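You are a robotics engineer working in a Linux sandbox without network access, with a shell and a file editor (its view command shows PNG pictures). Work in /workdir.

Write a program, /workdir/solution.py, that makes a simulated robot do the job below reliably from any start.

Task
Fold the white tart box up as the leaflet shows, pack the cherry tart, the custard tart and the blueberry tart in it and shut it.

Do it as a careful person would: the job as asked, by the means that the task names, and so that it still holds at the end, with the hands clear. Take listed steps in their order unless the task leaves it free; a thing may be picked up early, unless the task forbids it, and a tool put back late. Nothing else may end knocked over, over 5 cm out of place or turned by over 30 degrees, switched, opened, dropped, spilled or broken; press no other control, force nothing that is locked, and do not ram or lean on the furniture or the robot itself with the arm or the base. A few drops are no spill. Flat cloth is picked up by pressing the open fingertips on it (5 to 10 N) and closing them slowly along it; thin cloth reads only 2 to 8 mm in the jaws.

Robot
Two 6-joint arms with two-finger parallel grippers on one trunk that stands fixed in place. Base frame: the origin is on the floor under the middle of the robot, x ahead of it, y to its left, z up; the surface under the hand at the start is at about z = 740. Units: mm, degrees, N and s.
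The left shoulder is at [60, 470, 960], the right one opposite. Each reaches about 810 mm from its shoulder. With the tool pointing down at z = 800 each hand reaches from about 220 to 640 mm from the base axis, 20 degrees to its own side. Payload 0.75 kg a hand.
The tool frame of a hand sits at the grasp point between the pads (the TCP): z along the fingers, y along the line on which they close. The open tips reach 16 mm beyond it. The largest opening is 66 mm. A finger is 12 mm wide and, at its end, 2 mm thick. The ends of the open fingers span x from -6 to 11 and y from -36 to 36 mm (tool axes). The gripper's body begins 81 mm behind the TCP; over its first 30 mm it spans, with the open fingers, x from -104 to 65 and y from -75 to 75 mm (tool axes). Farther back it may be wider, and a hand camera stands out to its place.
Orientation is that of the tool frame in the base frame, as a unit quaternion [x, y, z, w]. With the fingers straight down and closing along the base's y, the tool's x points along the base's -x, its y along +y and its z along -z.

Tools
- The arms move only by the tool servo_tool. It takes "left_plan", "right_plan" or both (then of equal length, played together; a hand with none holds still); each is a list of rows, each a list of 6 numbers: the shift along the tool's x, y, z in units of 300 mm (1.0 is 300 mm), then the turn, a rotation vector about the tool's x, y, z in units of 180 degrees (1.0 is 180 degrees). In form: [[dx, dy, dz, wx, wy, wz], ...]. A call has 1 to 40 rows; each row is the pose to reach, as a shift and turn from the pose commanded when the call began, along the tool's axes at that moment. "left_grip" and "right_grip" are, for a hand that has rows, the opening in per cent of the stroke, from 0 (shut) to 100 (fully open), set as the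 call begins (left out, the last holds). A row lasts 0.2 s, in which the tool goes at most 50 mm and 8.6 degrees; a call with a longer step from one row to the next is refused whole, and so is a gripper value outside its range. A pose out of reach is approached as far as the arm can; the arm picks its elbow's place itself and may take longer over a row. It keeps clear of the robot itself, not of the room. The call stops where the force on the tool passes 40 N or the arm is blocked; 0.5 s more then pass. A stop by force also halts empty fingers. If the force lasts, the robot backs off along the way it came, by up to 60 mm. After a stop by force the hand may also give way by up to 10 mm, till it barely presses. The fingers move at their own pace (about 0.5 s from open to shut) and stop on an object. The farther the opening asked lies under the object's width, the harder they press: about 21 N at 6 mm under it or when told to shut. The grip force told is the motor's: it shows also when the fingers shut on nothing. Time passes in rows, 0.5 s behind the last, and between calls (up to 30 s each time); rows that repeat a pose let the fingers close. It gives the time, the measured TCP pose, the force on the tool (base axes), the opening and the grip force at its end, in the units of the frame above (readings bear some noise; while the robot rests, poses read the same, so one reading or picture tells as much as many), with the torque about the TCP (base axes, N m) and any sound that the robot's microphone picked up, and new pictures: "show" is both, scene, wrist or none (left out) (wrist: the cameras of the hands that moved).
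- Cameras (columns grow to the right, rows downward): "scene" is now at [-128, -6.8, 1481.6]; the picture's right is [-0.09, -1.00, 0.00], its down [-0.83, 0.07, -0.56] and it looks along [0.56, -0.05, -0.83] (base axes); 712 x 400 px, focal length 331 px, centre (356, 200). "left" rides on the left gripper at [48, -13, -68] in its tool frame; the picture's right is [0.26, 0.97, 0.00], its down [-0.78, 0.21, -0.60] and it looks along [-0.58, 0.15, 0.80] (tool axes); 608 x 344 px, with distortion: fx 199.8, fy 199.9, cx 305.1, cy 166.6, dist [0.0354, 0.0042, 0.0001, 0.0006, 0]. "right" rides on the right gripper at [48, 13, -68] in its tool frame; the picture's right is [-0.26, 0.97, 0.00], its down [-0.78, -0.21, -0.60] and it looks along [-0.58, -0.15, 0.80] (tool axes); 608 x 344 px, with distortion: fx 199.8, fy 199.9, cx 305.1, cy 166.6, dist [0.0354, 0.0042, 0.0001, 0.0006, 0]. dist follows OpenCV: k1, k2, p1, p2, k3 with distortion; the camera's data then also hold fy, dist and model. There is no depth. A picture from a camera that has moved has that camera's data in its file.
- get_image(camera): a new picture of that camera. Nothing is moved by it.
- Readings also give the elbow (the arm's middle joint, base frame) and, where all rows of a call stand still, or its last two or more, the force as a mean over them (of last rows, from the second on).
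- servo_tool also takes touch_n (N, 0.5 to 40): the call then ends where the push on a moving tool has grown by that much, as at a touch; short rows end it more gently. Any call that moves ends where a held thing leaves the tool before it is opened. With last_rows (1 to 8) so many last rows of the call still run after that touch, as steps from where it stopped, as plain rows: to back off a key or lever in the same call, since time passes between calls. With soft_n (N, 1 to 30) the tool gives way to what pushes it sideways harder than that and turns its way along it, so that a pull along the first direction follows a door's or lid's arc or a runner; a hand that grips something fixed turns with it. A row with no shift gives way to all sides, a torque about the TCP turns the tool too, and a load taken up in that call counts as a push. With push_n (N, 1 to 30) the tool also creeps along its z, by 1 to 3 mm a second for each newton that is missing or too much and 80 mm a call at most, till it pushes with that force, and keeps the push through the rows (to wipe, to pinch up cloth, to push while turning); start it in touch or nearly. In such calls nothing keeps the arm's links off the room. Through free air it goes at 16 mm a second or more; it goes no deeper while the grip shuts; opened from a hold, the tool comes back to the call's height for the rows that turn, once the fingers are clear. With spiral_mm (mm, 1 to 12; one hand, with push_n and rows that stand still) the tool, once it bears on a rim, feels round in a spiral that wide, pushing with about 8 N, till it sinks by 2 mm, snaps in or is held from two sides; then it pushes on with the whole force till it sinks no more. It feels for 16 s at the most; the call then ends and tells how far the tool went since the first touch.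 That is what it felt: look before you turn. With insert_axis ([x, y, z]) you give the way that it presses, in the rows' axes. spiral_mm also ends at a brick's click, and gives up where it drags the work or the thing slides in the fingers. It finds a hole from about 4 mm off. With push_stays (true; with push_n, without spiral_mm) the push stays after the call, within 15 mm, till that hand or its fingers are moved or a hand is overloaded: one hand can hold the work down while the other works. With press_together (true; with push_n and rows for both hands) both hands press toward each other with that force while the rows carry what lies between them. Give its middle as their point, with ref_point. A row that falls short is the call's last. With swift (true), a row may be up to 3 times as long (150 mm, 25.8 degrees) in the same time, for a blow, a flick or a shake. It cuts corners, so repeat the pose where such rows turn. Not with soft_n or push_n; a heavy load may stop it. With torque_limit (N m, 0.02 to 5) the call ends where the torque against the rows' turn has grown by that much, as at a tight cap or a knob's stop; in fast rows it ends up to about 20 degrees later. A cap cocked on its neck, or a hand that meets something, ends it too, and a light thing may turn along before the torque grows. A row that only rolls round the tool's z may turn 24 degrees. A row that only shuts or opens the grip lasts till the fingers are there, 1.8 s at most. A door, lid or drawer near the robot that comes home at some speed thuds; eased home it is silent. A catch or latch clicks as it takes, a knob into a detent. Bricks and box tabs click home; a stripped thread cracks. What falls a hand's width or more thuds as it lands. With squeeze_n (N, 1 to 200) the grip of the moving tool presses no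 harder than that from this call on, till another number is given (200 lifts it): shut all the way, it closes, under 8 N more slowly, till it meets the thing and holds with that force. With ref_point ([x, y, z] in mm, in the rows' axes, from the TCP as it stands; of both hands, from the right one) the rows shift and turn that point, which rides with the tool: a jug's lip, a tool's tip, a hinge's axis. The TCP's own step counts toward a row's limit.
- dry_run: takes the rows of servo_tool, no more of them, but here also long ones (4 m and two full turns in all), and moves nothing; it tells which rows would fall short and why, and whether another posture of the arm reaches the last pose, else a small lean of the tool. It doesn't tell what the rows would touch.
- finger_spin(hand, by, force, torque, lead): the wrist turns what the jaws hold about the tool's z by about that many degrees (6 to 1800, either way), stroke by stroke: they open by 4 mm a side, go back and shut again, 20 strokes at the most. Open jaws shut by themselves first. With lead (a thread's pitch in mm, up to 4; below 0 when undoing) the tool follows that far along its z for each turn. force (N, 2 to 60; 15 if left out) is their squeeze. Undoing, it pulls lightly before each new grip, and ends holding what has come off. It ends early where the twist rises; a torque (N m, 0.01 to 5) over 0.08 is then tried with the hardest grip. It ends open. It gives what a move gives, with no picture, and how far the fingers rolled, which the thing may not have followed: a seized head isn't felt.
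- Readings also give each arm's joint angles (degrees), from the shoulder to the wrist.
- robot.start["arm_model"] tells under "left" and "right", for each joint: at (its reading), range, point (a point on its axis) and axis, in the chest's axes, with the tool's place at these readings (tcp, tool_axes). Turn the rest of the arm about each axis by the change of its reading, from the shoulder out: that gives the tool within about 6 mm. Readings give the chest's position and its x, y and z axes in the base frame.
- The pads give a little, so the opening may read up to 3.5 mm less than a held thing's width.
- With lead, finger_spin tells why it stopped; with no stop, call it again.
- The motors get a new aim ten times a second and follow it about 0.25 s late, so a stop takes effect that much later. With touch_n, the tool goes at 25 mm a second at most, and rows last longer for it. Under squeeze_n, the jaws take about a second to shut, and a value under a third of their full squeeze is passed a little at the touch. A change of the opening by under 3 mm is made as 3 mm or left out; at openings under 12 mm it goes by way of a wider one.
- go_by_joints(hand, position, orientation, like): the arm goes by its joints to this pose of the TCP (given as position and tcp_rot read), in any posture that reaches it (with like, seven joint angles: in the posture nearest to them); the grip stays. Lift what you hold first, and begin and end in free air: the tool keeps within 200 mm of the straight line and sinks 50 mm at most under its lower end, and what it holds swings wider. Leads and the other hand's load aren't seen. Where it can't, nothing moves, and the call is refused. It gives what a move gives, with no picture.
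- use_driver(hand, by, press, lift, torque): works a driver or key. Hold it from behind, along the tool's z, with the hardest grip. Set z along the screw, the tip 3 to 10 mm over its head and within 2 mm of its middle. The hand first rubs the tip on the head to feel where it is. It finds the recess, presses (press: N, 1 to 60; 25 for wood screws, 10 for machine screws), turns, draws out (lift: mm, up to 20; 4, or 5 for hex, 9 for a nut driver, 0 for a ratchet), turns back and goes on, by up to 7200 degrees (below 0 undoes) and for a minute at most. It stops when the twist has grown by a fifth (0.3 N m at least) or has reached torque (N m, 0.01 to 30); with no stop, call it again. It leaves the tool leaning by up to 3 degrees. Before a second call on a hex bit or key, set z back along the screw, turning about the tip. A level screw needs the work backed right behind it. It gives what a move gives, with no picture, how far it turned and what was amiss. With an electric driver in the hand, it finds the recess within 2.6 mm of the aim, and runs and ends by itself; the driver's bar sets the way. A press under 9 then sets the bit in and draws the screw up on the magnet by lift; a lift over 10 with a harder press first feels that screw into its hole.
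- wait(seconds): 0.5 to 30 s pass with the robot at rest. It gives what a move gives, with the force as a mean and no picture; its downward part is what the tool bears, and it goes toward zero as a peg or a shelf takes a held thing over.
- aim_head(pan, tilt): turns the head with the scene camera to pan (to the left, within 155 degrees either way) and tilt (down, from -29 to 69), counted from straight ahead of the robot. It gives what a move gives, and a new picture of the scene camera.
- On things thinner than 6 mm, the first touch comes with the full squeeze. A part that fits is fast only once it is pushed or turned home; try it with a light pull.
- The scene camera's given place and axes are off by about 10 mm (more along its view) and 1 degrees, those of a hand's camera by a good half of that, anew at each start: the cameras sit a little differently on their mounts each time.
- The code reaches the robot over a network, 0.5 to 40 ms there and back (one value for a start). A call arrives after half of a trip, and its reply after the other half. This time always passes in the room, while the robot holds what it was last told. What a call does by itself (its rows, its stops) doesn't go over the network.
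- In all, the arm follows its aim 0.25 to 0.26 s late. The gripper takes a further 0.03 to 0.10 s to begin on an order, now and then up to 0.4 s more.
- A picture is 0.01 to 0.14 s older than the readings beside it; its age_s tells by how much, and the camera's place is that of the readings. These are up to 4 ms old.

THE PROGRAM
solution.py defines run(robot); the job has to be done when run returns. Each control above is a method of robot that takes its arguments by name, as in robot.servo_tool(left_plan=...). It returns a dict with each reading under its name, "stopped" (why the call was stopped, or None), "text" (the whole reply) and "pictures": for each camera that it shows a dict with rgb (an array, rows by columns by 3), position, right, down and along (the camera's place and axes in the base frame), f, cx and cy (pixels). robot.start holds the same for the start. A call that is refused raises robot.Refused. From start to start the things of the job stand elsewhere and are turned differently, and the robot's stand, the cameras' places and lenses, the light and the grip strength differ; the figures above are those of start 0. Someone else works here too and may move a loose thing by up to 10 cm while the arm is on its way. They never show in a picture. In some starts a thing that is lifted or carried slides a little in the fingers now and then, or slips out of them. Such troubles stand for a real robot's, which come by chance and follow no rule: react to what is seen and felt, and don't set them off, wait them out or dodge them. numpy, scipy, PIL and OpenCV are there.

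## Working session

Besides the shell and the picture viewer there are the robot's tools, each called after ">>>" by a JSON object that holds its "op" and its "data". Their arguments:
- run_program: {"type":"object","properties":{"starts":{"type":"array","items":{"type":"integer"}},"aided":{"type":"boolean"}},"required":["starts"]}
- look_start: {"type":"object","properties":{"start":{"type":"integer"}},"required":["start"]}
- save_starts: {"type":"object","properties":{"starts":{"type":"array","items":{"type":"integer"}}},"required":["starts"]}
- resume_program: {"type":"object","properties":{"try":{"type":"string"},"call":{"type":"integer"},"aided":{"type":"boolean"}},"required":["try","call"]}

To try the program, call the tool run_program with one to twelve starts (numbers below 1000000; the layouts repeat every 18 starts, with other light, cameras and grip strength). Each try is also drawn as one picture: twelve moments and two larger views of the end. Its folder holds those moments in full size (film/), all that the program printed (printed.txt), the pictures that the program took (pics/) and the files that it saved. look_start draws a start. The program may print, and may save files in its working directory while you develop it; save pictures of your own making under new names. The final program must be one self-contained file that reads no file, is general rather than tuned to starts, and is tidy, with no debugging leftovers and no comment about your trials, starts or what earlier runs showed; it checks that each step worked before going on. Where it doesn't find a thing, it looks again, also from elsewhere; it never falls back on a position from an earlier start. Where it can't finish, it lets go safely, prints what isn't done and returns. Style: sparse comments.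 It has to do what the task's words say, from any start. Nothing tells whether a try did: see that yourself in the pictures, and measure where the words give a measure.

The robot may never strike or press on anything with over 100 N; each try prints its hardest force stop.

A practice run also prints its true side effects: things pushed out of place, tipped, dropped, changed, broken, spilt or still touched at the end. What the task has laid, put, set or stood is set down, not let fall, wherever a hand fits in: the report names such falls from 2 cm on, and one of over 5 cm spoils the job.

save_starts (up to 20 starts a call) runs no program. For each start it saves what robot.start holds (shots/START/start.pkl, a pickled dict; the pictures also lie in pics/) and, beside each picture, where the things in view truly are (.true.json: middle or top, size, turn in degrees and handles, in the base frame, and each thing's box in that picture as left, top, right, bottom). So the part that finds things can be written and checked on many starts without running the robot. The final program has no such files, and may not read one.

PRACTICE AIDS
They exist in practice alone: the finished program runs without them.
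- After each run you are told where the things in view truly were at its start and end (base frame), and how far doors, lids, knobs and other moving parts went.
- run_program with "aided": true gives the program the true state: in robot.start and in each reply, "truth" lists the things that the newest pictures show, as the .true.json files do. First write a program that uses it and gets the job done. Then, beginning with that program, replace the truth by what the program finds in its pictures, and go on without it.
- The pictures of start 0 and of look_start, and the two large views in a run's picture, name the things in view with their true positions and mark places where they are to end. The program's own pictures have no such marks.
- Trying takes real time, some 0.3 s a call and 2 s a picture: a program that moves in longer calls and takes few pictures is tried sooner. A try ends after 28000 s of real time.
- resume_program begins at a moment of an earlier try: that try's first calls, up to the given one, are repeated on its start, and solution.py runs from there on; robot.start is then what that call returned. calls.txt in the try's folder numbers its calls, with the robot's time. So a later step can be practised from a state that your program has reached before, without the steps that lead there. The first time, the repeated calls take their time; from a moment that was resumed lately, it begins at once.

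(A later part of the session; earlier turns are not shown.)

```bash
cd /workdir; cat src/c_see.py
```

```text
# ---------------------------------------------------------------- pictures

def told_pose(picture):
    u, _, vt = np.linalg.svd(np.c_[picture['right'], picture['down'], picture['along']])
    return pose(u @ vt, picture['position'])


def nudge(x):
    return pose(rotv(x[3:]), x[:3])


def disc(radius):
    return cv2.getStructuringElement(cv2.MORPH_ELLIPSE, (2 * radius + 1,) * 2)


class View:
    """A picture and the pose of its camera, which is known within `slack` (mm, degrees)."""

    def __init__(self, picture, camera, slack):
        self.lens, self.camera, self.slack = picture, camera, np.repeat(slack, 3)
        rgb = cv2.GaussianBlur(np.float32(picture['rgb']), (0, 0), .6)
        total = rgb.sum(2) + 10
        tint, green = (rgb[..., 2] - rgb[..., 0]) / total, rgb[..., 1] / total - 1 / 3
        pale = (abs(tint + .025) < .07) & (abs(green) < .025)
        level = np.percentile(np.append(total[pale], 500), 93)
        self.rgb = rgb / np.median(np.vstack([rgb[pale & (total > .85 * level)], [level / 3] * 3]), 0)
        light = self.rgb.mean(2)
        self.tint = (self.rgb[..., 2] - self.rgb[..., 0]) / (3 * light + .05)
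        self.table = (self.tint > .07) & (light > .2)
        dark = np.uint8((light < .42) & ~self.table)
        size = 1 if picture['f'] > 220 else 3
        self.hidden = cv2.dilate(cv2.morphologyEx(dark, cv2.MORPH_OPEN, disc(size)), disc(2)) > 0
        self.card = (light > .42) & (abs(self.tint) < .06)
        self.floor = (self.tint < -.06) & (light > .2)

    def project(self, P):
        Q, lens = tf(inv(self.camera), P), self.lens
        x, y = np.moveaxis(Q[..., :2] / np.maximum(Q[..., 2:], 1), -1, 0)
        k1, k2, p1, p2, k3 = lens.get('dist', np.zeros(5))
        r2 = np.minimum(x * x + y * y, 9)
        d = 1 + r2 * (k1 + r2 * (k2 + r2 * k3))
        x, y = x * d + 2 * p1 * x * y + p2 * (r2 + 2 * x * x), y * d + p1 * (r2 + 2 * y * y) + 2 * p2 * x * y
        return np.stack([lens['f'] * x + lens['cx'], lens.get('fy', lens['f']) * y + lens['cy']], -1) - .5

    def sample(self, image, u, outside=0):
        return map_coordinates(np.float32(image), [u[..., 1], u[..., 0]], order=1, cval=outside)

    def overhead(self, image, grid, z=CARD):
        """An image redrawn as seen from above, for things at height z."""
        u = np.float32(self.project(np.dstack([grid.points, np.full(grid.shape, TABLE + z)])))
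        return cv2.remap(np.float32(image), u[..., 0], u[..., 1], cv2.INTER_LINEAR)


class Grid:
    """Square cells on the table."""

    def __init__(self, centre, half, cell):
        steps = np.arange(-int(half / cell), int(half / cell) + 1) * cell
        self.points = np.stack(np.meshgrid(steps, steps), -1) + np.asarray(centre, float)[:2]
        self.shape, self.cell = self.points.shape[:2], cell

    def index(self, P):
        return (np.asarray(P)[..., :2] - self.points[0, 0]) / self.cell

    def paint(self, polygons):
        mask = np.zeros(self.shape, np.uint8)
        for P in polygons:
            cv2.fillPoly(mask, [np.int32(self.index(P) * 16)], 1, shift=4)
        return mask

    def distance(self, mask):
        """How far each cell lies outside a mask; negative inside."""
        outside, inside = (cv2.distanceTransform(np.uint8(m), cv2.DIST_L2, 5) for m in (mask == 0, mask > 0))
        return np.clip(outside - inside, -999, 999) * self.cell

    def read(self, field, P):
        i = self.index(np.reshape(P, (-1, np.shape(P)[-1])))
        return map_coordinates(field, [i[:, 1], i[:, 0]], order=1, mode='nearest')


# ---------------------------------------------------------------- seeing the box

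def make_marks():
    """Points along all panel rims: panel, place, outward direction, and whether the rim is a cut edge."""
    marks = []
    for i, (name, (_, _, outline)) in enumerate(PANELS.items()):
        creases = [c for n, (parent, c, _) in PANELS.items() if c is not None and name in (n, parent)]
        for a, b in zip(outline, np.roll(outline, -1, 0)):
            out = unit([a[1] - b[1], b[0] - a[0], 0]) * -np.sign(cv2.contourArea(np.float32(outline), True))
            cut = not any(abs(tf(inv(c), [[*a, 0], [*b, 0]])[:, 1]).max() < 1 for c in creases)
            n = int(norm(b - a) / 6)
            marks += [(i, *(a + (b - a) * (k + .5) / n), CARD / 2, *out, cut) for k in range(n)]
    marks = np.array(marks)
    return marks[:, 0].astype(int), marks[:, 1:4], marks[:, 4:7], marks[:, 7] > 0


def make_borders(outline):
    """Lines (a, b, c) round a panel, with a x + b y + c positive outside."""
    hull = cv2.convexHull(np.float32(outline))[:, 0]
    out = np.array([unit(d[::-1] * [1, -1]) for d in np.roll(hull, -1, 0) - hull])
    return np.c_[out, -(out * hull).sum(1)]


def hangs_on(name, crease):
    return name is not None and (name == crease or hangs_on(PANELS[name][0], crease))


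MARK_PANEL, MARK_PLACE, MARK_OUT, MARK_CUT = make_marks()
BORDERS = [make_borders(p[2]) for p in PANELS.values()]
MOVES = np.array([[hangs_on(name, crease) for crease in CREASES] for name in PANELS])


def first_hit(frames, eye, P, own):
    """How far beyond P the rays from the eye first meet a panel other than their own."""
    ray = P - eye
    length, hit = norm(ray, axis=1), np.full(len(P), np.inf)
    for i, (F, border) in enumerate(zip(frames, BORDERS)):
        e, d = tf(inv(F), eye), ray @ F[:3, :3]
        t = (CARD / 2 - e[2]) / (d[:, 2] + 1e-9)
        inside = ((e[:2] + t[:, None] * d[:, :2]) @ border[:, :2].T + border[:, 2]).max(1) < .5
        hit = np.where(inside & (t > 0) & (own != i), np.minimum(hit, (t - 1) * length), hit)
    return hit


class Edges:
    """The rims that a view should show of a box, and how much of an edge there is at offsets across them."""

    def __init__(self, view, box, reach):
        frames, eye = np.array(list(box.frames().values())), view.camera[:3, 3]
        F = frames[MARK_PANEL]
        middle = np.einsum('nij,nj->ni', F[:, :3, :3], MARK_PLACE) + F[:, :3, 3]
        out = np.einsum('nij,nj->ni', F[:, :3, :3], MARK_OUT)
        face = F[:, :3, 2] * np.sign(((eye - middle) * F[:, :3, 2]).sum(1))[:, None] * CARD / 2
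        P = middle + face
        u = view.project(P)
        slope = np.stack([view.project(P + d) - u for d in np.eye(3)], 1)
        along = np.einsum('ni,nij->nj', np.cross(out, face), slope)
        across = along[:, ::-1] * [1, -1] / (norm(along, axis=1, keepdims=True) + 1e-9)
        across *= np.sign(np.einsum('ni,nij,nj->n', out, slope, across))[:, None]
        slope = np.einsum('nij,nj->ni', slope, across)
        scale = norm(slope, axis=1) + 1e-9
        cut = np.maximum(-2 * (face * slope).sum(1), 0) * MARK_CUT
        way = slope / scale[:, None] ** 2
        behind = first_hit(frames, eye, P + way * (cut + 2)[:, None], MARK_PANEL)
        on_card = behind < np.inf
        seen = ((first_hit(frames, eye, P, MARK_PANEL) > -4) & (MARK_CUT | ~on_card) & (behind > 7)
                & (tf(inv(view.camera), P)[:, 2] > 30) & (view.sample(view.hidden, u, 1) < .5))
        self.panel, self.points, self.slope = MARK_PANEL[seen], P[seen], slope[seen]
        self.weight = np.minimum(norm(along, axis=1)[seen], 1) ** .5
        self.offsets = np.arange(-reach, reach + .1, .5)
        u, across, cut, on_card = u[seen, None], across[seen, None], cut[seen, None], on_card[seen, None]

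        def at(image, offset, outside=0):
            return view.sample(image, u + across * (self.offsets + offset)[..., None], outside)

        red = view.rgb[..., 0]
        step = at(red, -1) - at(red, 1)
        line = np.minimum(at(red, -1.5), at(red, cut + 1.5)) - at(red, cut / 2)
        shade = abs(at(red, cut / 2 - 1) - at(red, cut / 2 + 1)) * (cut < 1.6) * np.where(cut > .4, .6, 1)
        clear = (at(view.hidden, -1, 1) + at(view.hidden, cut + 1, 1) < .5) * (1 - at(view.table, -2.5))
        ground = np.maximum(at(view.table, cut + 2.5), .8 * at(view.floor, cut + 2.5))
        self.strength = clear * np.where(on_card, np.maximum(line * (cut > .4), shade) / .12, step / .25 * ground)
        self.outline = ~on_card[:, 0]
        self.astray = at(view.table, -2.5)[:, len(self.offsets) // 2]
        self.spills = at(view.card, cut + 2.5)[:, len(self.offsets) // 2] * self.outline

    def score(self):
        return self.weight @ (np.clip(self.strength.max(1), 0, 1) - .3 - .7 * self.astray - .4 * self.spills)

    def nearest(self):
        """The offset of the best edge across each rim point, and the weight that it deserves."""
        s, rows = self.strength, np.arange(len(self.points))
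        k = (np.minimum(s, 1 + s / 4) * (1 - .4 * (self.offsets / self.offsets[-1]) ** 2))[:, 1:-1].argmax(1) + 1
        before, peak, after = s[rows, k - 1], s[rows, k], s[rows, k + 1]
        offset = self.offsets[k] + np.clip(.25 * (before - after) / np.minimum(before - 2 * peak + after, -1e-6),
                                           -.5, .5)
        good = (peak > .35) & (np.minimum(before, after) > .4 * peak)
        return offset, good * np.minimum(peak, 1) * self.weight * np.where(self.outline, 1, .6)


def fit(box, views, slack, reaches=(4, 3, 2, 2)):
    """Move the box, its creases and the cameras, each within its slack, until the rims lie on the pictures' edges.
    Gives what the pictures tell about these (an information matrix), and the share of the rims that were found."""
    slack = np.concatenate([slack] + [view.slack for view in views])
    moved, first = np.zeros(len(slack)), 3 + len(CREASES)
    for reach in reaches:
        rows, offsets, weights, expected = [], [], [], 1e-9
        creases = np.array([box.crease(name) for name in CREASES])
        for i, view in enumerate(views):
            edges = Edges(view, box, reach)
            g, P, C = edges.slope, edges.points, view.camera
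            J = np.zeros((len(P), len(slack)))
            J[:, :2], J[:, 2] = g[:, :2], rad(np.cross(P - box.base[:3, 3], g)[:, 2])
            turns = np.cross(creases[:, :3, 0], P[:, None] - creases[:, :3, 3])
            J[:, 3:first] = rad((turns * g[:, None]).sum(2)) * MOVES[edges.panel]
            J[:, first + 6 * i:first + 6 * i + 6] = -np.c_[g @ C[:3, :3], rad(np.cross(P - C[:3, 3], g) @ C[:3, :3])]
            offset, weight = edges.nearest()
            rows.append(J), offsets.append(offset), weights.append(weight)
            expected += (edges.weight * np.where(edges.outline, 1, .6)).sum()
        J, offsets, weights = np.vstack(rows), np.concatenate(offsets), np.concatenate(weights)
        x = np.zeros(len(slack))
        for spread in np.geomspace(reach / 2, max(.6, reach / 6), 5):
            w = weights / (1 + ((offsets - J @ x) / spread) ** 2) / max(1, reach / 4) ** 2
            told = J.T @ (J * w[:, None])
            x = np.linalg.solve(told + np.diag(slack ** -2.), J.T @ (w * offsets) - moved / slack ** 2)
        moved += x
        box.base = shift(x[0], x[1], 0) @ box.base @ pose(rz(x[2]))
        for name, turn in zip(CREASES, x[3:]):
            box.angle[name] += turn
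        for view, change in zip(views, x[first:].reshape(-1, 6)):
            view.camera = view.camera @ nudge(change)
    return told, weights @ (abs(offsets - J @ x) < 1) / expected


class Hidden(dict):
    """A guess that puts a panel out of sight, where it can't score with edges."""


def scan(box, views, guesses):
    """Set some creases to the guess that suits the pictures best."""
    def score(guess):
        shape = Box(box.base, {**box.angle, **guess})
        edges = [Edges(view, shape, 1 if view.lens['f'] > 220 else 2.5) for view in views]
        return sum(some.score() for some in edges) + 11 * isinstance(guess, Hidden)

    box.angle.update(max(guesses, key=score))


def search(box, view, radius, turns):
    """The pose, within a radius and some turns, at which the box's silhouette suits the picture best."""
    cell, eye, start = 4, view.camera[:3, 3], box.base
    near, wide = Grid(start[:3, 3], 440, cell), Grid(start[:3, 3], 440 + radius, cell)
    contrast = view.overhead(1. * view.card - view.table, wide)
    found = []
    for turn in turns:
        box.base = start @ pose(rz(turn))
        shadows = [eye + (P - eye) * (eye[2] - TABLE - CARD) / np.maximum(eye[2] - P[:, 2:], 30)
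                   for P in box.corners()]
        distance = near.distance(near.paint(shadows))
        match = cv2.matchTemplate(contrast, np.float32(-np.sign(distance) * (abs(distance) < 22)), cv2.TM_CCORR)
        _, best, _, place_ = cv2.minMaxLoc(match)
        found.append((best, turn, *(np.array(place_) - len(match) // 2) * cell))
    box.base = start
    _, turn, x, y = max(found)
    return shift(x, y, 0) @ start @ pose(rz(turn))


# ---------------------------------------------------------------- seeing the table and the tarts

class Room:
    """The table top, and the leaflet that stands on it."""

    def __init__(self):
        self.grid = Grid((500, 50), 800, 5)
        self.outline = np.zeros((0, 2))
        self.obstacle, self.lean = np.full(self.grid.shape, 999.), np.zeros(3)

    def seen(self, view, image):
        return np.uint8(view.overhead(image, self.grid, 0) > .5) * (self.grid.points[..., 0] > 235)

    def add_table(self, view, box):
        grid = self.grid
        blank = grid.distance(grid.paint(box.corners()))
        blue = cv2.morphologyEx(self.seen(view, view.table), cv2.MORPH_OPEN, disc(3))
        labels = cv2.connectedComponents(np.uint8(blue | (blank < 25)))[1]
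        joined = grid.points[(labels == labels.flat[blank.argmin()]) & (blue > 0)]
        self.outline = cv2.convexHull(np.float32(np.vstack([joined, box.base[:2, 3], self.outline])))[:, 0]
        self.edge = -grid.distance(grid.paint([self.outline]))

    def add_leaflet(self, view, box):
        grid = self.grid
        free = (self.edge > 0) & (grid.distance(grid.paint(box.corners())) > 12)
        other = cv2.morphologyEx(free * self.seen(view, ~view.table & ~view.hidden), cv2.MORPH_CLOSE, disc(1))
        other = cv2.morphologyEx(other, cv2.MORPH_OPEN, disc(8))
        if other.any():
            ways = np.array([[cos(a), sin(a), 0] for a in range(-80, 81, 2)])
            depths = grid.points[other > 0] @ ways[:, :2].T
            self.lean = .4 * ways[(depths < depths.min(0) + 15).sum(0).argmax()]
            self.obstacle = grid.distance(other)

    def support(self, P):
        """How far the outermost of some points is from the table's edge."""
        return self.grid.read(self.edge, P).min()

    def gap(self, P):
        """How near some points come to the leaflet, which leans back from its foot."""
        P = np.reshape(P, (-1, 3))
        height = P[:, 2] - TABLE
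        return np.maximum(self.grid.read(self.obstacle, P - height[:, None] * self.lean), height - 275).min()


TARTS = ('cherry', 'custard', 'blueberry')
UP = np.array([0, 0, 1.])
CIRCLE = np.array([[cos(a), sin(a), 0] for a in range(0, 360, 15)])
CRUST = 23.5 * CIRCLE + 6.5 * UP  # from the middle of the tart
CUP = np.vstack([19 * CIRCLE - 11 * UP, 22 * CIRCLE + 3 * UP])
# A tart stands, lies on its side, or lies upside down.
LIES = ([pose(p=11 * UP)] + [pose(rz(way) @ ry(66), 22 * UP) for way in range(0, 360, 15)] + [pose(ry(180), 11 * UP)])


def upright(tart):
    return tart[2, 2] > .9


def crust_pattern(eye, tart, cell):
    """How a tart shows in an image redrawn from above: weights on its crust, and on what is round it."""
    grid = Grid(tart[:3, 3], 60, cell)

    def outside(points):
        P = tf(tart, points)
        shadow = eye + (P - eye) * (eye[2] - TABLE - 18) / (eye[2] - P[:, 2:])
        return grid.distance(grid.paint([cv2.convexHull(np.float32(shadow[:, :2]))[:, 0]]))

    distance = outside(CRUST)
    crust, around = (np.float32(np.clip(1 - abs(distance - middle) / 5, 0, 1)) for middle in (0, 9))
    if tf(inv(tart), eye)[2] < 0:
        cup = outside(CUP)
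        return crust * (cup > 0), np.maximum(around, cup < -3)
    return crust, around


def likeliest_lie(view, warm, spot):
    """The pose of a tart near a spot that accounts for most crust, and how clear that crust is."""
    patch, guesses = view.overhead(warm, Grid(spot, 96, 1.5), 18), []
    for lie in LIES:
        crust, around = crust_pattern(view.camera[:3, 3], shift(*spot, TABLE) @ lie, 1.5)
        match = cv2.matchTemplate(patch, crust - .6 * around, cv2.TM_CCORR)
        _, total, _, index = cv2.minMaxLoc(match)
        tart = shift(*spot + (np.array(index) - len(match) // 2) * 1.5, TABLE) @ lie
        guesses.append(((total - .12 * crust.sum()) * (1.2 if upright(lie) else 1), tart, total / (crust.sum() + 1)))
    return max(guesses, key=lambda guess: guess[0])[1:]


def find_tarts(view, grid, allowed):
    """Things with a rim of crust, the clearest first: (how clear, pose, colour of the filling)."""
    warm, eye = np.clip((view.rgb[..., 0] - view.rgb[..., 2] - .03) / .22, 0, 1), view.camera[:3, 3]
    crust, around = crust_pattern(eye, shift(*eye[:2], TABLE) @ LIES[0], grid.cell)
    rings = cv2.filter2D(view.overhead(warm, grid, 18), -1, crust / crust.sum() - around / around.sum(),
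                         borderType=cv2.BORDER_CONSTANT)
    peaks = (rings > .05) & (rings == cv2.dilate(rings, disc(int(30 / grid.cell))))
    found = []
    for spot in islice(filter(allowed, grid.points[peaks][np.argsort(-rings[peaks])]), 10):
        tart, clear = likeliest_lie(view, warm, spot)
        filling = view.project(tf(tart, np.vstack([radius * CIRCLE + 8 * UP for radius in (6, 10, 14)])))
        if all(apart(tart, other, (0, 0, 0))[0] > 35 for _, other, _ in found):
            found.append((clear, tart, [np.median(view.sample(view.rgb[..., i], filling)) for i in range(3)]))
    return sorted(found, key=lambda tart: -tart[0])


def kind_of(colour):
    _, green, blue = np.divide(colour, sum(colour) + 1e-6)
    return 'blueberry' if blue > .31 else 'custard' if green > .31 else 'cherry'


# ---------------------------------------------------------------- calibration

class Calibration:
    """Where the arms and cameras truly are, reckoned from their sights of the box."""
    ARM = np.r_[2, .7, .7, 3, 2, 2, [.2] * 6, 3.5, 3.5, 6, [.5] * 3]
    HEAD = np.array([10, 10, 18, 1, 1, 1.])

    def __init__(self, arms, start):
        self.arms, self.head = arms, np.zeros(6)
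        self.mounts = {hand: inv(read_pose(start, hand)) @ told_pose(start['pictures'][hand]) for hand in arms}
        self.places, self.sights = [], []

    def joints(self, name, picture):
        return told_pose(picture) if name == 'scene' else ik(name, told_pose(picture) @ inv(self.mounts[name]))

    def camera(self, name, joints):
        if name == 'scene':
            return joints @ nudge(self.head)
        arm = self.arms[name]
        return fk(name, joints + arm.error(joints)) @ self.mounts[name] @ nudge(arm.cal[12:])

    def add(self, name, view, box, told):
        doubt = np.linalg.inv(told + np.diag(np.r_[[1e6] * 3, box.slack() ** -2., [1e-4] * 3, [1e-2] * 3]))[-6:, -6:]
        doubt += np.diag(np.repeat([.5, .12] if name in self.arms else [.3, .02], 3) ** 2)
        self.sights.append((name, self.joints(name, view.lens), len(self.places) - 1, inv(view.camera) @ box.base,
                            np.linalg.cholesky(np.linalg.inv(doubt)).T))

    def solve(self):
        spread = np.r_[self.ARM, self.ARM, self.HEAD]

        def misses(x):
            self.arms['left'].cal, self.arms['right'].cal, self.head = x[:18], x[18:36], x[36:42]
            self.places = list(x[42:].reshape(-1, 3))
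            out = [x[:42] / spread]
            for name, joints, k, seen, weight in self.sights:
                D = seen @ inv(flat_pose(*self.places[k])) @ self.camera(name, joints)
                miss = weight @ np.r_[D[:3, 3], deg(cv2.Rodrigues(D[:3, :3])[0][:, 0])]
                out.append(miss / (1 + miss @ miss / 20) ** .25)
            return np.concatenate(out)

        start = np.concatenate([self.arms['left'].cal, self.arms['right'].cal, self.head, *self.places])
        misses(least_squares(misses, start, method='lm', xtol=1e-5, ftol=1e-4).x)
```

```bash
cd /workdir; cat src/d_plan.py; cat src/dev.py src/x1.py
```

```text
# ---------------------------------------------------------------- moving about

OPEN = 66.
PARK = {hand: place(DOWN, [300, -440 * SIGN[hand], 950]) for hand in SIGN}
ASIDE = {'left': place(rz(50) @ DOWN, [210, 650, 1030]), 'right': PARK['right']}


def best(choices, rate):
    """The first choice with room enough, else the roomiest, and its room."""
    found = None, -np.inf
    for choice in choices:
        room = rate(choice)
        if room > found[1]:
            found = choice, room
        if room >= 0:
            break
    return found


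def need(found):
    choice, room = found
    if room < -27:
        raise Failed('a hand finds no room for its work')
    return choice


class Planner(Mover):
    def __init__(self, robot):
        super().__init__(robot)
        self.box, self.room, self.tarts = None, Room(), {}
        self.alone = False

    def things(self, but):
        """Points on what stands about and is not to be touched."""
        P = [CRUST + [*centre, TABLE + 11] for kind, centre in self.tarts.items() if not (kind in but or self.alone)]
        P = np.vstack(P + [[[0, 0, 1e4]]] + ([self.box.rims(but)] if self.box else []))
        return P[P[:, 2] > TABLE + 8]

    def ease(self, hand, path, width=OPEN, touching=()):
        """How much room the tightest pose of a path leaves; under 0 it is too tight."""
        joints = [ik(hand, T) for T in path]
        if any(q is None for q in joints) or abs(np.diff(joints + joints[-1:], axis=0)).max() > 150:
            return -999
        limit = min(min((q - Q_MIN).min(), (Q_MAX - q).min(), q[4] - 8, q[2] - 20) for q in joints)
        if limit < 1:
            return limit - 100
        other = self.arm[OTHER[hand]]
        own, theirs = hand_blocks(hand, width), hand_blocks(other.hand, other.width)
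        points, their_points = block_points(own), tf(other.goal, block_points(theirs))
        their_arm, things = forearm(other.hand, other.goal), self.things(touching)
        room = [4 * (limit - 7)]
        for T in path:
            back, there = inv(T), tf(T, points)
            room += [block_gap(DECK, there) - 25, norm((there - shoulder(hand))[:, :2], axis=1).min() - 95,
                     tf(T, block_points(own[:4]))[:, 2].min() - TABLE - 5,
                     2 * (block_gap(own, tf(back, things)) - 8), self.room.gap(there) - 20]
            if apart(T, other.goal)[0] < 500 and not self.alone:
                room += [block_gap(own, tf(back, their_points)) - 30, block_gap(own, tf(back, their_arm)) - 65,
                         block_gap(theirs, tf(inv(other.goal), there)) - 30,
                         block_gap(theirs, tf(inv(other.goal), forearm(hand, T))) - 65]
        return min(room)

    def swing(self, hand, T, **options):
        """Go to T through free air, by way of the hand's own side or from higher up if need be."""
        start = self.arm[hand].goal
        home = tf(PARK[hand], TIP)

        def leg(A, B):
            a, b = ik(hand, A), ik(hand, B)
            if a is None or b is None:
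                return [B]
            n = int(max(abs(b - a).max() / 7, apart(A, B)[0] / 40)) + 1
            return [place(fk(hand, q)[:3, :3], p) for q, p in
                    zip(np.linspace(a, b, n + 1)[1:], np.linspace(tf(A, TIP), tf(B, TIP), n + 1)[1:])]

        def drawn_back(A, share, up):
            p, q = tf(A, TIP), ik(hand, A)
            p = p + (home - p) * share + [0, 0, up]
            turn = bearing(p - shoulder(hand)) - SIGN[hand] * q[0]
            return place(rz(turn) @ A[:3, :3], p)

        if ik(hand, T) is None:
            raise Failed('a pose is out of reach')
        routes = [[]] + [[drawn_back(start, s, up), drawn_back(T, s, up)]
                         for s, up in ((.2, 0), (.25, 20), (0, 70), (.5, 30), (1, 0), (.3, 130))]
        paths = [sum((leg(A, B) for A, B in zip([start] + route, route + [T])), []) for route in routes]
        ends = min(0, self.ease(hand, [start]), self.ease(hand, [T]))
        path = need(best(paths, lambda path: self.ease(hand, path[:-1] or path) - max(ends, -40)))
        self.go(hand, *path, step=45, turn=8, **options)

    def parked(self, hand):
        return apart(self.arm[hand].goal, PARK[hand])[0] < 5

    def park(self, hand):
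        if not self.parked(hand):
            self.rise(hand, 100)
            self.swing(hand, PARK[hand], grip=OPEN, squeeze_n=200)

    def hover(self, hand, T, height=100, **options):
        self.rise(hand, height, carrying=options.get('carrying', False))
        self.swing(hand, shift(0, 0, TABLE + height - tf(T, TIP)[2]) @ T, **options)

    def retreat(self, hand):
        """Let go of whatever the hand presses or holds, back it out and park it."""
        arm = self.arm[hand]
        if arm.press:
            self.go(hand, shift(0, 0, 4) @ arm.goal, press=0, rows=3)
        if arm.grip_force > 2 and arm.width > .8:
            self.go(hand, arm.goal, grip=arm.width + 16, squeeze_n=200, hold=2, free=False)
        if not self.parked(hand) and block_gap(hand_blocks(hand, arm.width), tf(inv(arm.goal), self.things(()))) < 30:
            backs = [arm.goal @ shift(0, 0, -far) for far in (60 + 60 * norm(arm.goal[:2, 2]), 50, 25, 0)]
            self.go(hand, best(backs, lambda T: joint_margin(hand, T) - 1)[0])
        self.park(hand)

    def clear_hands(self):
        for attempt in range(3):
            try:
                for hand in sorted(SIGN, key=lambda hand: self.arm[hand].press):
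                    self.retreat(hand)
                return
            except Stopped as trouble:
                print('clear the hands: %s' % trouble)
        raise Failed('the hands do not come clear')


# ---------------------------------------------------------------- looking

class Looker(Planner):
    def __init__(self, robot):
        super().__init__(robot)
        self.calibration = Calibration(self.arm, robot.start)
        self.axes, self.unsure = {}, set(TARTS)

    def view(self, name, slack=None):
        picture = self.robot.get_image(camera=name)['pictures'][name]
        camera = self.calibration.camera(name, self.calibration.joints(name, picture))
        return View(picture, camera, slack or ((.5, .04) if name == 'scene' else (.5, .15)))

    def find_blank(self):
        """Find the flat box, with the hands out of the way; gives the view that shows it."""
        for hand in SIGN:
            self.swing(hand, ASIDE[hand], grip=OPEN)
        for pan in (0, 25, -25):
            self.robot.aim_head(pan=pan, tilt=56)
            view, box = self.view('scene', (10, 1)), Box(flat_pose(420, 80, 0))
            box.base = search(box, view, 400, range(0, 360, 5))
            if fit(box, [view], np.r_[30, 30, 10, box.slack()], (8, 6, 4, 3, 2, 2))[1] > .5:
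                self.box = box
                return view
        raise Failed('the flat box is not found')

    def map_room(self, view, box):
        view.camera = self.calibration.camera('scene', told_pose(view.lens))
        box.base = search(box, view, 60, range(-6, 7, 2))
        self.room = Room()
        self.room.add_table(view, box)
        self.room.add_leaflet(view, box)

    def get_bearings(self):
        for hand in SIGN:
            self.anchor(hand)
        view = self.find_blank()
        blank = Box(self.box.base)
        self.map_room(view, blank)
        self.survey(8)
        self.map_room(view, blank)
        self.find_tarts()

    def sight(self, name):
        """Add a picture of the box to the calibration, if the box is plain in it."""
        view, box = self.view(name, (15, 3)), Box(self.box.base, self.box.angle)
        view.camera = box.base @ inv(search(box, view, 70, range(-12, 13, 3))) @ view.camera
        told, share = fit(box, [view], np.r_[[.001] * 3, box.slack()], (16, 12, 8, 4, 3, 2, 2)[2 * (name == 'scene'):])
        if share > .5:
            self.calibration.add(name, view, box, told)

    def viewpoints(self, hand, count, targets=None):
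        """Poses that show some points, or the box, to a hand's camera from postures as unlike as can be."""
        if targets is None:
            targets = [P for P in tf(self.box.base, [[70, 0, 0], [-50, 0, 0], [-170, 0, 0]]) if P[0] > 290]
        leans = [(0, 0)] + [(lean, way) for lean in (22, 42) for way in range(0, 360, 60)]
        poses = [place(rz(way) @ ry(lean) @ rz(spin - way) @ DOWN, target, [-20, 0, distance])
                 for target in targets for lean, way in leans for spin in range(0, 360, 45) for distance in (140, 240)]
        poses = [T for T in poses
                 if joint_margin(hand, T) > 10 and (abs(ik(hand, T)[3:] - [0, 75, 0]) < [70, 50, 140]).all()]
        postures = np.reshape([ik(hand, T) for T in poses], (-1, 6)) * [2, 2, 2, 1.5, 2, 1]
        chosen, unlike = [], norm(postures - postures.sum(0) / max(1, len(poses)), axis=1) + 500
        while len(chosen) < count and unlike.max(initial=0) > 0:
            i = unlike.argmax()
            unlike[i] = 0
            if self.ease(hand, [shift(0, 0, -30) @ poses[i]]) >= 0:
                chosen.append(poses[i])
                unlike = np.minimum(unlike, norm(postures - postures[i], axis=1))
        return sorted(chosen, key=lambda T: ik(hand, T)[5])

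    def tour(self, hand, count, targets=None):
        """Lead a hand round its viewpoints, leaving out those that it can't get to."""
        for T in self.viewpoints(hand, count, targets):
            try:
                self.swing(hand, T, grip=OPEN)
            except Failed:
                continue
            yield

    def survey(self, count):
        """Calibrate both arms and the head on the box where it lies."""
        calibration = self.calibration
        self.clear_hands()
        for hand in SIGN:
            for _ in range(3):
                before, start = len(calibration.sights), self.box.base
                calibration.places.append([*start[:2, 3], yaw_of(start)])
                self.sight('scene')
                for _ in self.tour(hand, count):
                    self.sight(hand)
                self.park(hand)
                self.look()
                if apart(start, self.box.base, (0, 0, 0))[0] < 15 and len(calibration.sights) > before + 3:
                    break
                del calibration.sights[before:], calibration.places[-1]
            else:
                raise Failed('the %s camera does not make out the box' % hand)
            calibration.solve()
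            self.box.base = flat_pose(*calibration.places[-1])
        for hand, arm in self.arm.items():
            arm.goal = arm.pose
            self.go(hand, PARK[hand])
        self.room.add_table(self.look()[0], self.box)

    def follow(self, start, views, guesses):
        box, cameras = Box(start, self.box.angle), [view.camera for view in views]
        fit(box, views, np.r_[10, 10, 3, box.slack() / 20], (5, 3))
        for some in guesses:
            scan(box, views, some)
        loose = [any(name in some[0] for some in guesses) for name in CREASES]
        share = fit(box, views, np.r_[10, 10, 3, np.where(loose, 5, box.slack())], (3, 2, 2))[1]
        for view, camera in zip(views, cameras):
            view.camera = camera
        return share, box

    def look(self, *guesses):
        """Bring the model of the box up to date. Each argument lists the states that some creases may be in."""
        for attempt in range(3):
            near = [hand for hand, arm in self.arm.items() if not (self.parked(hand) or arm.press)]
            views = [self.view(name) for name in ['scene'] + near]
            found = [self.follow(self.box.base, views, guesses)]
            if found[0][0] < .55:
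                found.append(self.follow(search(self.box, views[0], 150, range(-40, 41, 4)), views, guesses))
            share, box = max(found, key=lambda fitted: fitted[0])
            if share > .4:
                self.box.base, self.box.angle = box.base, box.angle
                return views
            self.clear_hands()
            for T in self.viewpoints('right', attempt):
                self.swing('right', T)
        raise Failed('the box is lost from sight')

    def approach(self, hand, T, height=100, **options):
        """Hover over a pose in the box's frame and look again; gives that pose in the room."""
        start = self.box.base
        self.hover(hand, start @ T, height, squeeze_n=200, **options)
        above = self.arm[hand].goal
        self.look()
        if apart(start @ T, self.box.base @ T)[0] > 10 or self.arm[hand].goal is not above:
            raise Failed('the box has moved')
        return self.box.base @ T

    def note_tarts(self, view, kinds, grid=Grid((500, 0), 540, 2.5)):
        """Take the places of some tarts from a view. One that has fallen over is told by being the one missed."""
        def allowed(spot):
            return (self.room.support(spot) > -45 and self.room.gap([*spot, TABLE]) > 0
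                    and all(norm(spot - centre) > 30 for kind, centre in self.tarts.items() if kind not in kinds))

        found, fallen = {}, []
        for clear, tart, colour in find_tarts(view, grid, allowed):
            if upright(tart) and clear > .2:
                found.setdefault(kind_of(colour), tart)
            elif clear > .3:
                fallen.append(tart)
        for kind in self.unsure & set(self.tarts) - set(found):
            found.update((kind, tart) for tart in fallen[::-1] if norm(tart[:2, 3] - self.tarts[kind]) < 250)
        for kind in set(kinds) & set(found):
            self.tarts[kind], self.axes[kind] = found[kind][:2, 3], found[kind][:3, 2]
            self.unsure = self.unsure - {kind}

    def find_tarts(self):
        """Look where the tarts are, and search from nearer for those whose place is in doubt."""
        self.clear_hands()
        self.note_tarts(self.view('scene'), TARTS)
        last = [[*self.tarts[kind], TABLE] for kind in self.unsure if kind in self.tarts]
        anywhere = [[x, y, TABLE] for x in (350, 550) for y in (-300, 0, 300)]
        for count, targets, hand in [(*search_, hand) for search_ in ((2, last), (6, anywhere)) for hand in SIGN]:
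            if self.unsure:
                for _ in self.tour(hand, count, targets):
                    self.note_tarts(self.view(hand), self.unsure)
                    if not self.unsure:
                        break
                self.park(hand)
        if self.unsure:
            raise Failed('the %s tart is not found' % ' and the '.join(self.unsure))


# ======== development hooks
import pickle, time
np.set_printoptions(precision=1, suppress=True, linewidth=220)
CAL8={'left':[0.92,1.39,-0.8,-3.39,0.55,-0.51, 0,-0.07,-0.03,0.22,0.05,0.32, -2.41,0.33,0.6,-0.31,0.16,0.21],
      'right':[-1.31,1.1,-1.33,2.53,1.46,-1.46, 0,-0.06,0.19,-0.44,0.33,0.22, -3.43,4.5,3.38,0.02,-0.72,-0.36]}
TRUE={'front':'front wall','top':'wall top','inner':'inner wall','back':'back wall','lid':'lid','flap':'lid flap'}
for n_,t_ in (('near','left'),('far','right')):
    TRUE.update({n_+' side':t_+' side',n_+' wing':t_+' lid wing',n_+' front ear':t_+' front ear',n_+' back ear':t_+' back ear'})
def short(n): return ''.join(w[0] for w in n.split()) if ' ' in n else n[:3]
def true_box(things,box):
    th={t['name']:t for t in things}; src=[];dst=[]
    for n,t in TRUE.items():
        t=th.get('white tart box '+t)
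        if t: box.angle[n]=t['now']
    if box.angle['top']>60 and box.angle['front']==0: box.angle['front']=90.
    b0=box.base; box.base=np.eye(4); F=box.frames(); box.base=b0
    for n in ('front','back','near side','far side','top','inner','lid','flap'):
        t=th.get('white tart box '+TRUE[n])
        if t and PANELS[n][0]=='base':
            src.append(tf(F[n],PANELS[n][1][:3,3])[:2]); dst.append(t['pivot'][:2])
    if 'white tart box' in th: src.append([0,0]); dst.append(th['white tart box']['centre'][:2])
    if len(src)>1:
        s=np.array(src,float)@[1,1j]; d=np.array(dst,float)@[1,1j]; a=np.angle(((d-d.mean())*np.conj(s-s.mean())).sum()); c=d.mean()-s.mean()*np.exp(1j*a)
        box.base=flat_pose(c.real,c.imag,deg(a))
    return th
def say(box): return '(%.1f %.1f %.1f) '%(*box.base[:2,3],yaw_of(box.base))+' '.join('%s=%.0f'%(short(n),a) for n,a in box.angle.items() if abs(a)>.6)
class Spy:
    """wraps the robot: logs all replies"""
    def __init__(s,robot): s.r=robot; s.start=robot.start; s.log=[dict(robot.start)]; s.Refused=robot.Refused; s.job=None
    def __getattr__(s,name):
        def call(**kw):
            r=getattr(s.r,name)(**kw); e=dict(r); e['call']=name; s.log.append(e)
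            if s.job: e['cal']={h:a.cal.copy() for h,a in s.job.arm.items()}; e['goal']={h:a.goal for h,a in s.job.arm.items()}
            n=[l[:170] for l in r.get('text','').split('\n') if not l.startswith(('stops so','clock','left_','right_','chest','head','left joints','right joints','scene','left cam','right cam'))]
            if n and name!='get_image' or r.get('stopped') or r.get('sound'): print('  NOTE',len(s.log)-1,*[l.split('; the comm')[0].split('(the read')[0] for l in n])
            return r
        return call
    def save(s): pickle.dump(s.log,open('log.pkl','wb'))

import base64, zlib
STATE=None; STATES=[]
class Dev(Job):
    mend=False; depth=0
    def n(s): return len(s.robot.log)-1
    def truth(s,things=None):
        b=Box(s.box.base,s.last if hasattr(s,'last') else ()); th=true_box(things or s.robot.get_image(camera='scene')['truth'],b); s.last=dict(b.angle); return b,th
    def sight(s,name):
        n=len(s.calibration.sights); super().sight(name); s.robot.log[-1]['tag']='sight'
        if len(s.calibration.sights)==n: print('  sight rejected',name,s.n())
    def view(s,name,slack=None):
        v=super().view(name,slack); e=s.robot.log[-1]; e['camera']=v.camera
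        if s.box: e['box']=(s.box.base,dict(s.box.angle))
        if name=='scene': s.scene_i=s.n()
        return v
    def follow(s,start,views,guesses):
        r=super().follow(start,views,guesses); s.share=r[0]; s.robot.log[s.scene_i]['guesses']=[[dict(x) for x in g] for g in guesses]; return r
    def look(s,*g):
        v=super().look(*g); e=s.robot.log[s.scene_i]; e['tag']='look'; e['views']=len(v)
        if not e.get('truth'):
            if g: print('#',s.scene_i,say(s.box))
            return v
        b,th=s.truth(e['truth']); D=inv(b.base)@s.box.base; d=np.r_[s.box.base[:2,3]-b.base[:2,3],yaw_of(D)]; e['true']=(b.base,dict(b.angle))
        bad={n:s.box.angle[n] for n in CREASES if abs(s.box.angle[n]-b.angle[n])>4 and 'white tart box '+TRUE[n] in th}
        jump=not hasattr(s,'d0') or abs(d-s.d0).max()>1.5; s.d0=d
        if g or bad or jump or s.share<.55: print('#',s.scene_i,'(%.0f %.0f %.0f)'%(*b.base[:2,3],yaw_of(b.base)),*['%s=%.0f'%(short(n),b.angle[n]) for n in CREASES if any(n in x[0] for x in g)],'err',d,'sh%.2f'%s.share,*['SAW %s=%.0f/%.0f'%(short(n),a,b.angle[n]) for n,a in bad.items()])
        if s.mend: s.box.angle.update({n:b.angle[n] for n,a in bad.items() if abs(a-b.angle[n])>8})
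        return v
    def peek(s,tag):
        if not s.robot.start.get('truth'): return
        b,th=s.truth(); s.robot.log[-1]['tag']=tag; D=inv(s.box.base)@b.base; R=b.base[:3,:3].T
        print('   ',s.n(),tag,'d(%.0f %.0f %.1f)'%(*D[:2,3],yaw_of(D)),*['%s=%.0f'%(short(n),a) for n,a in b.angle.items() if abs(a-s.box.angle[n])>1.5],*['%s F%s m%s w%.0f/%.0f'%(h[0],(R@a.force).round(),(R@s.miss(h)).round(),a.width,a.grip_force) for h,a in s.arm.items() if not s.parked(h)])
    def find_tarts(s):
        super().find_tarts(); e=s.robot.log[s.scene_i]
        if e.get('truth'):
            T={t['name']:t for t in e['truth']}; d={k[:2]:(c-T[k+' tart']['centre'][:2]).round() for k,c in s.tarts.items() if k+' tart' in T}
            if max(norm(x) for x in d.values())>5: print('  tarts off',s.n(),d)
    def carry(s,kind,hand,pick,put):
        print('  carry',s.n(),kind,hand,tf(pick,PAD)[:2].round(),'->',tf(put,PAD)[:2].round(),'slants',[round(deg(np.arccos(-T[2,2]))) for T in (pick,put)]); super().carry(kind,hand,pick,put)
    def set_down(s,hand,T,above=24):
        if not 40<s.arm[hand].width<48: print('    w',s.arm[hand].width)
        super().set_down(hand,T,above)
    def slide(s,r): print('  slide',s.n(),'to (%.0f %.0f %.0f)'%(*r[-1][:2,3],yaw_of(r[-1]))); super().slide(r)
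    def drag(s,r): print('  drag',s.n(),'to (%.0f %.0f %.0f)'%(*r[-1][:2,3],yaw_of(r[-1]))); super().drag(r)
    def survey(s,n):
        if s.box.angle['near side']>3 or (STATE and len(s.calibration.places)>2): return
        super().survey(n)
    def get_bearings(s):
        if not STATE: super().get_bearings()
    def bring(s,*a):
        if not (STATE and not s.depth): super().bring(*a)
    def see_to(s,what,done,*a,**k):
        if done(): return
        s.mark(what); s.depth+=1
        try: super().see_to(what,done,*a,**k)
        finally: s.depth-=1
    def pack_tarts(s): s.mark('pack'); super().pack_tarts()
    def tuck_flap(s,t): s.peek('tipped'); super().tuck_flap(t); s.peek('tucked')
    def mark(s,what):
        n=s.n()+(STATE[1] if STATE else 0); print('==',n,what,'t%.0f'%(time.time()-s.t0))
        c=s.calibration
        s.marks[n]=zlib.compress(pickle.dumps(dict(arm={h:dict(a.__dict__) for h,a in s.arm.items()},cal=(c.head,c.mounts,c.places,c.sights),box=(s.box.base,dict(s.box.angle)),
            room=(s.room.outline,np.float16(s.room.edge),np.float16(s.room.obstacle)),tarts=dict(s.tarts),more=dict(axes=dict(s.axes),unsure=set(s.unsure),clicks=s.clicks),lean=s.room.lean)))
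    def restore(s,blob):
        d=pickle.loads(zlib.decompress(base64.b64decode(blob))); c=s.calibration
        for h in SIGN: s.arm[h].__dict__.update(d['arm'][h])
        c.head,c.mounts,c.places,c.sights=d['cal']; s.box=Box(*d['box']); s.tarts=d['tarts']; s.last=dict(s.box.angle)
        s.room.outline=d['room'][0]; s.room.edge,s.room.obstacle=map(np.float32,d['room'][1:]); s.room.lean=d.get('lean',np.array([.3,0,0]))
        s.__dict__.update(d.get('more',dict(axes={k:UP for k in TARTS},unsure=set(),clicks=2)))
def run(robot):
    global STATE
    r=Spy(robot); st=r.start
    if STATES:
        sg=list(st['left_position'])+list(st['right_position']) if 'left_position' in st else list(list(st['pictures'].values())[0]['rgb'][::7,::7].mean((0,1)))*2
        STATE=min(STATES,key=lambda x:norm(np.subtract(x[2],sg))); print('state',STATE[3],STATE[1])
    if STATE: Calibration.__init__=lambda s,arms,start: setattr(s,'arms',arms)
    if 'left_position' not in r.start: Arm.read0,Arm.read=Arm.read,lambda s,x: s.read0(x) if 'left_position' in x else None
    j=Dev(r); r.job=j; j.t0=time.time(); j.marks={'off':STATE[1] if STATE else 0}
    if STATE: j.restore(STATE[0])
    try: script(j)
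    except Failed as e: print('FAILED',e)
    finally: r.save(); pickle.dump(j.marks,open('marks.pkl','wb')); print('calls',j.n(),'real',round(time.time()-j.t0))
```

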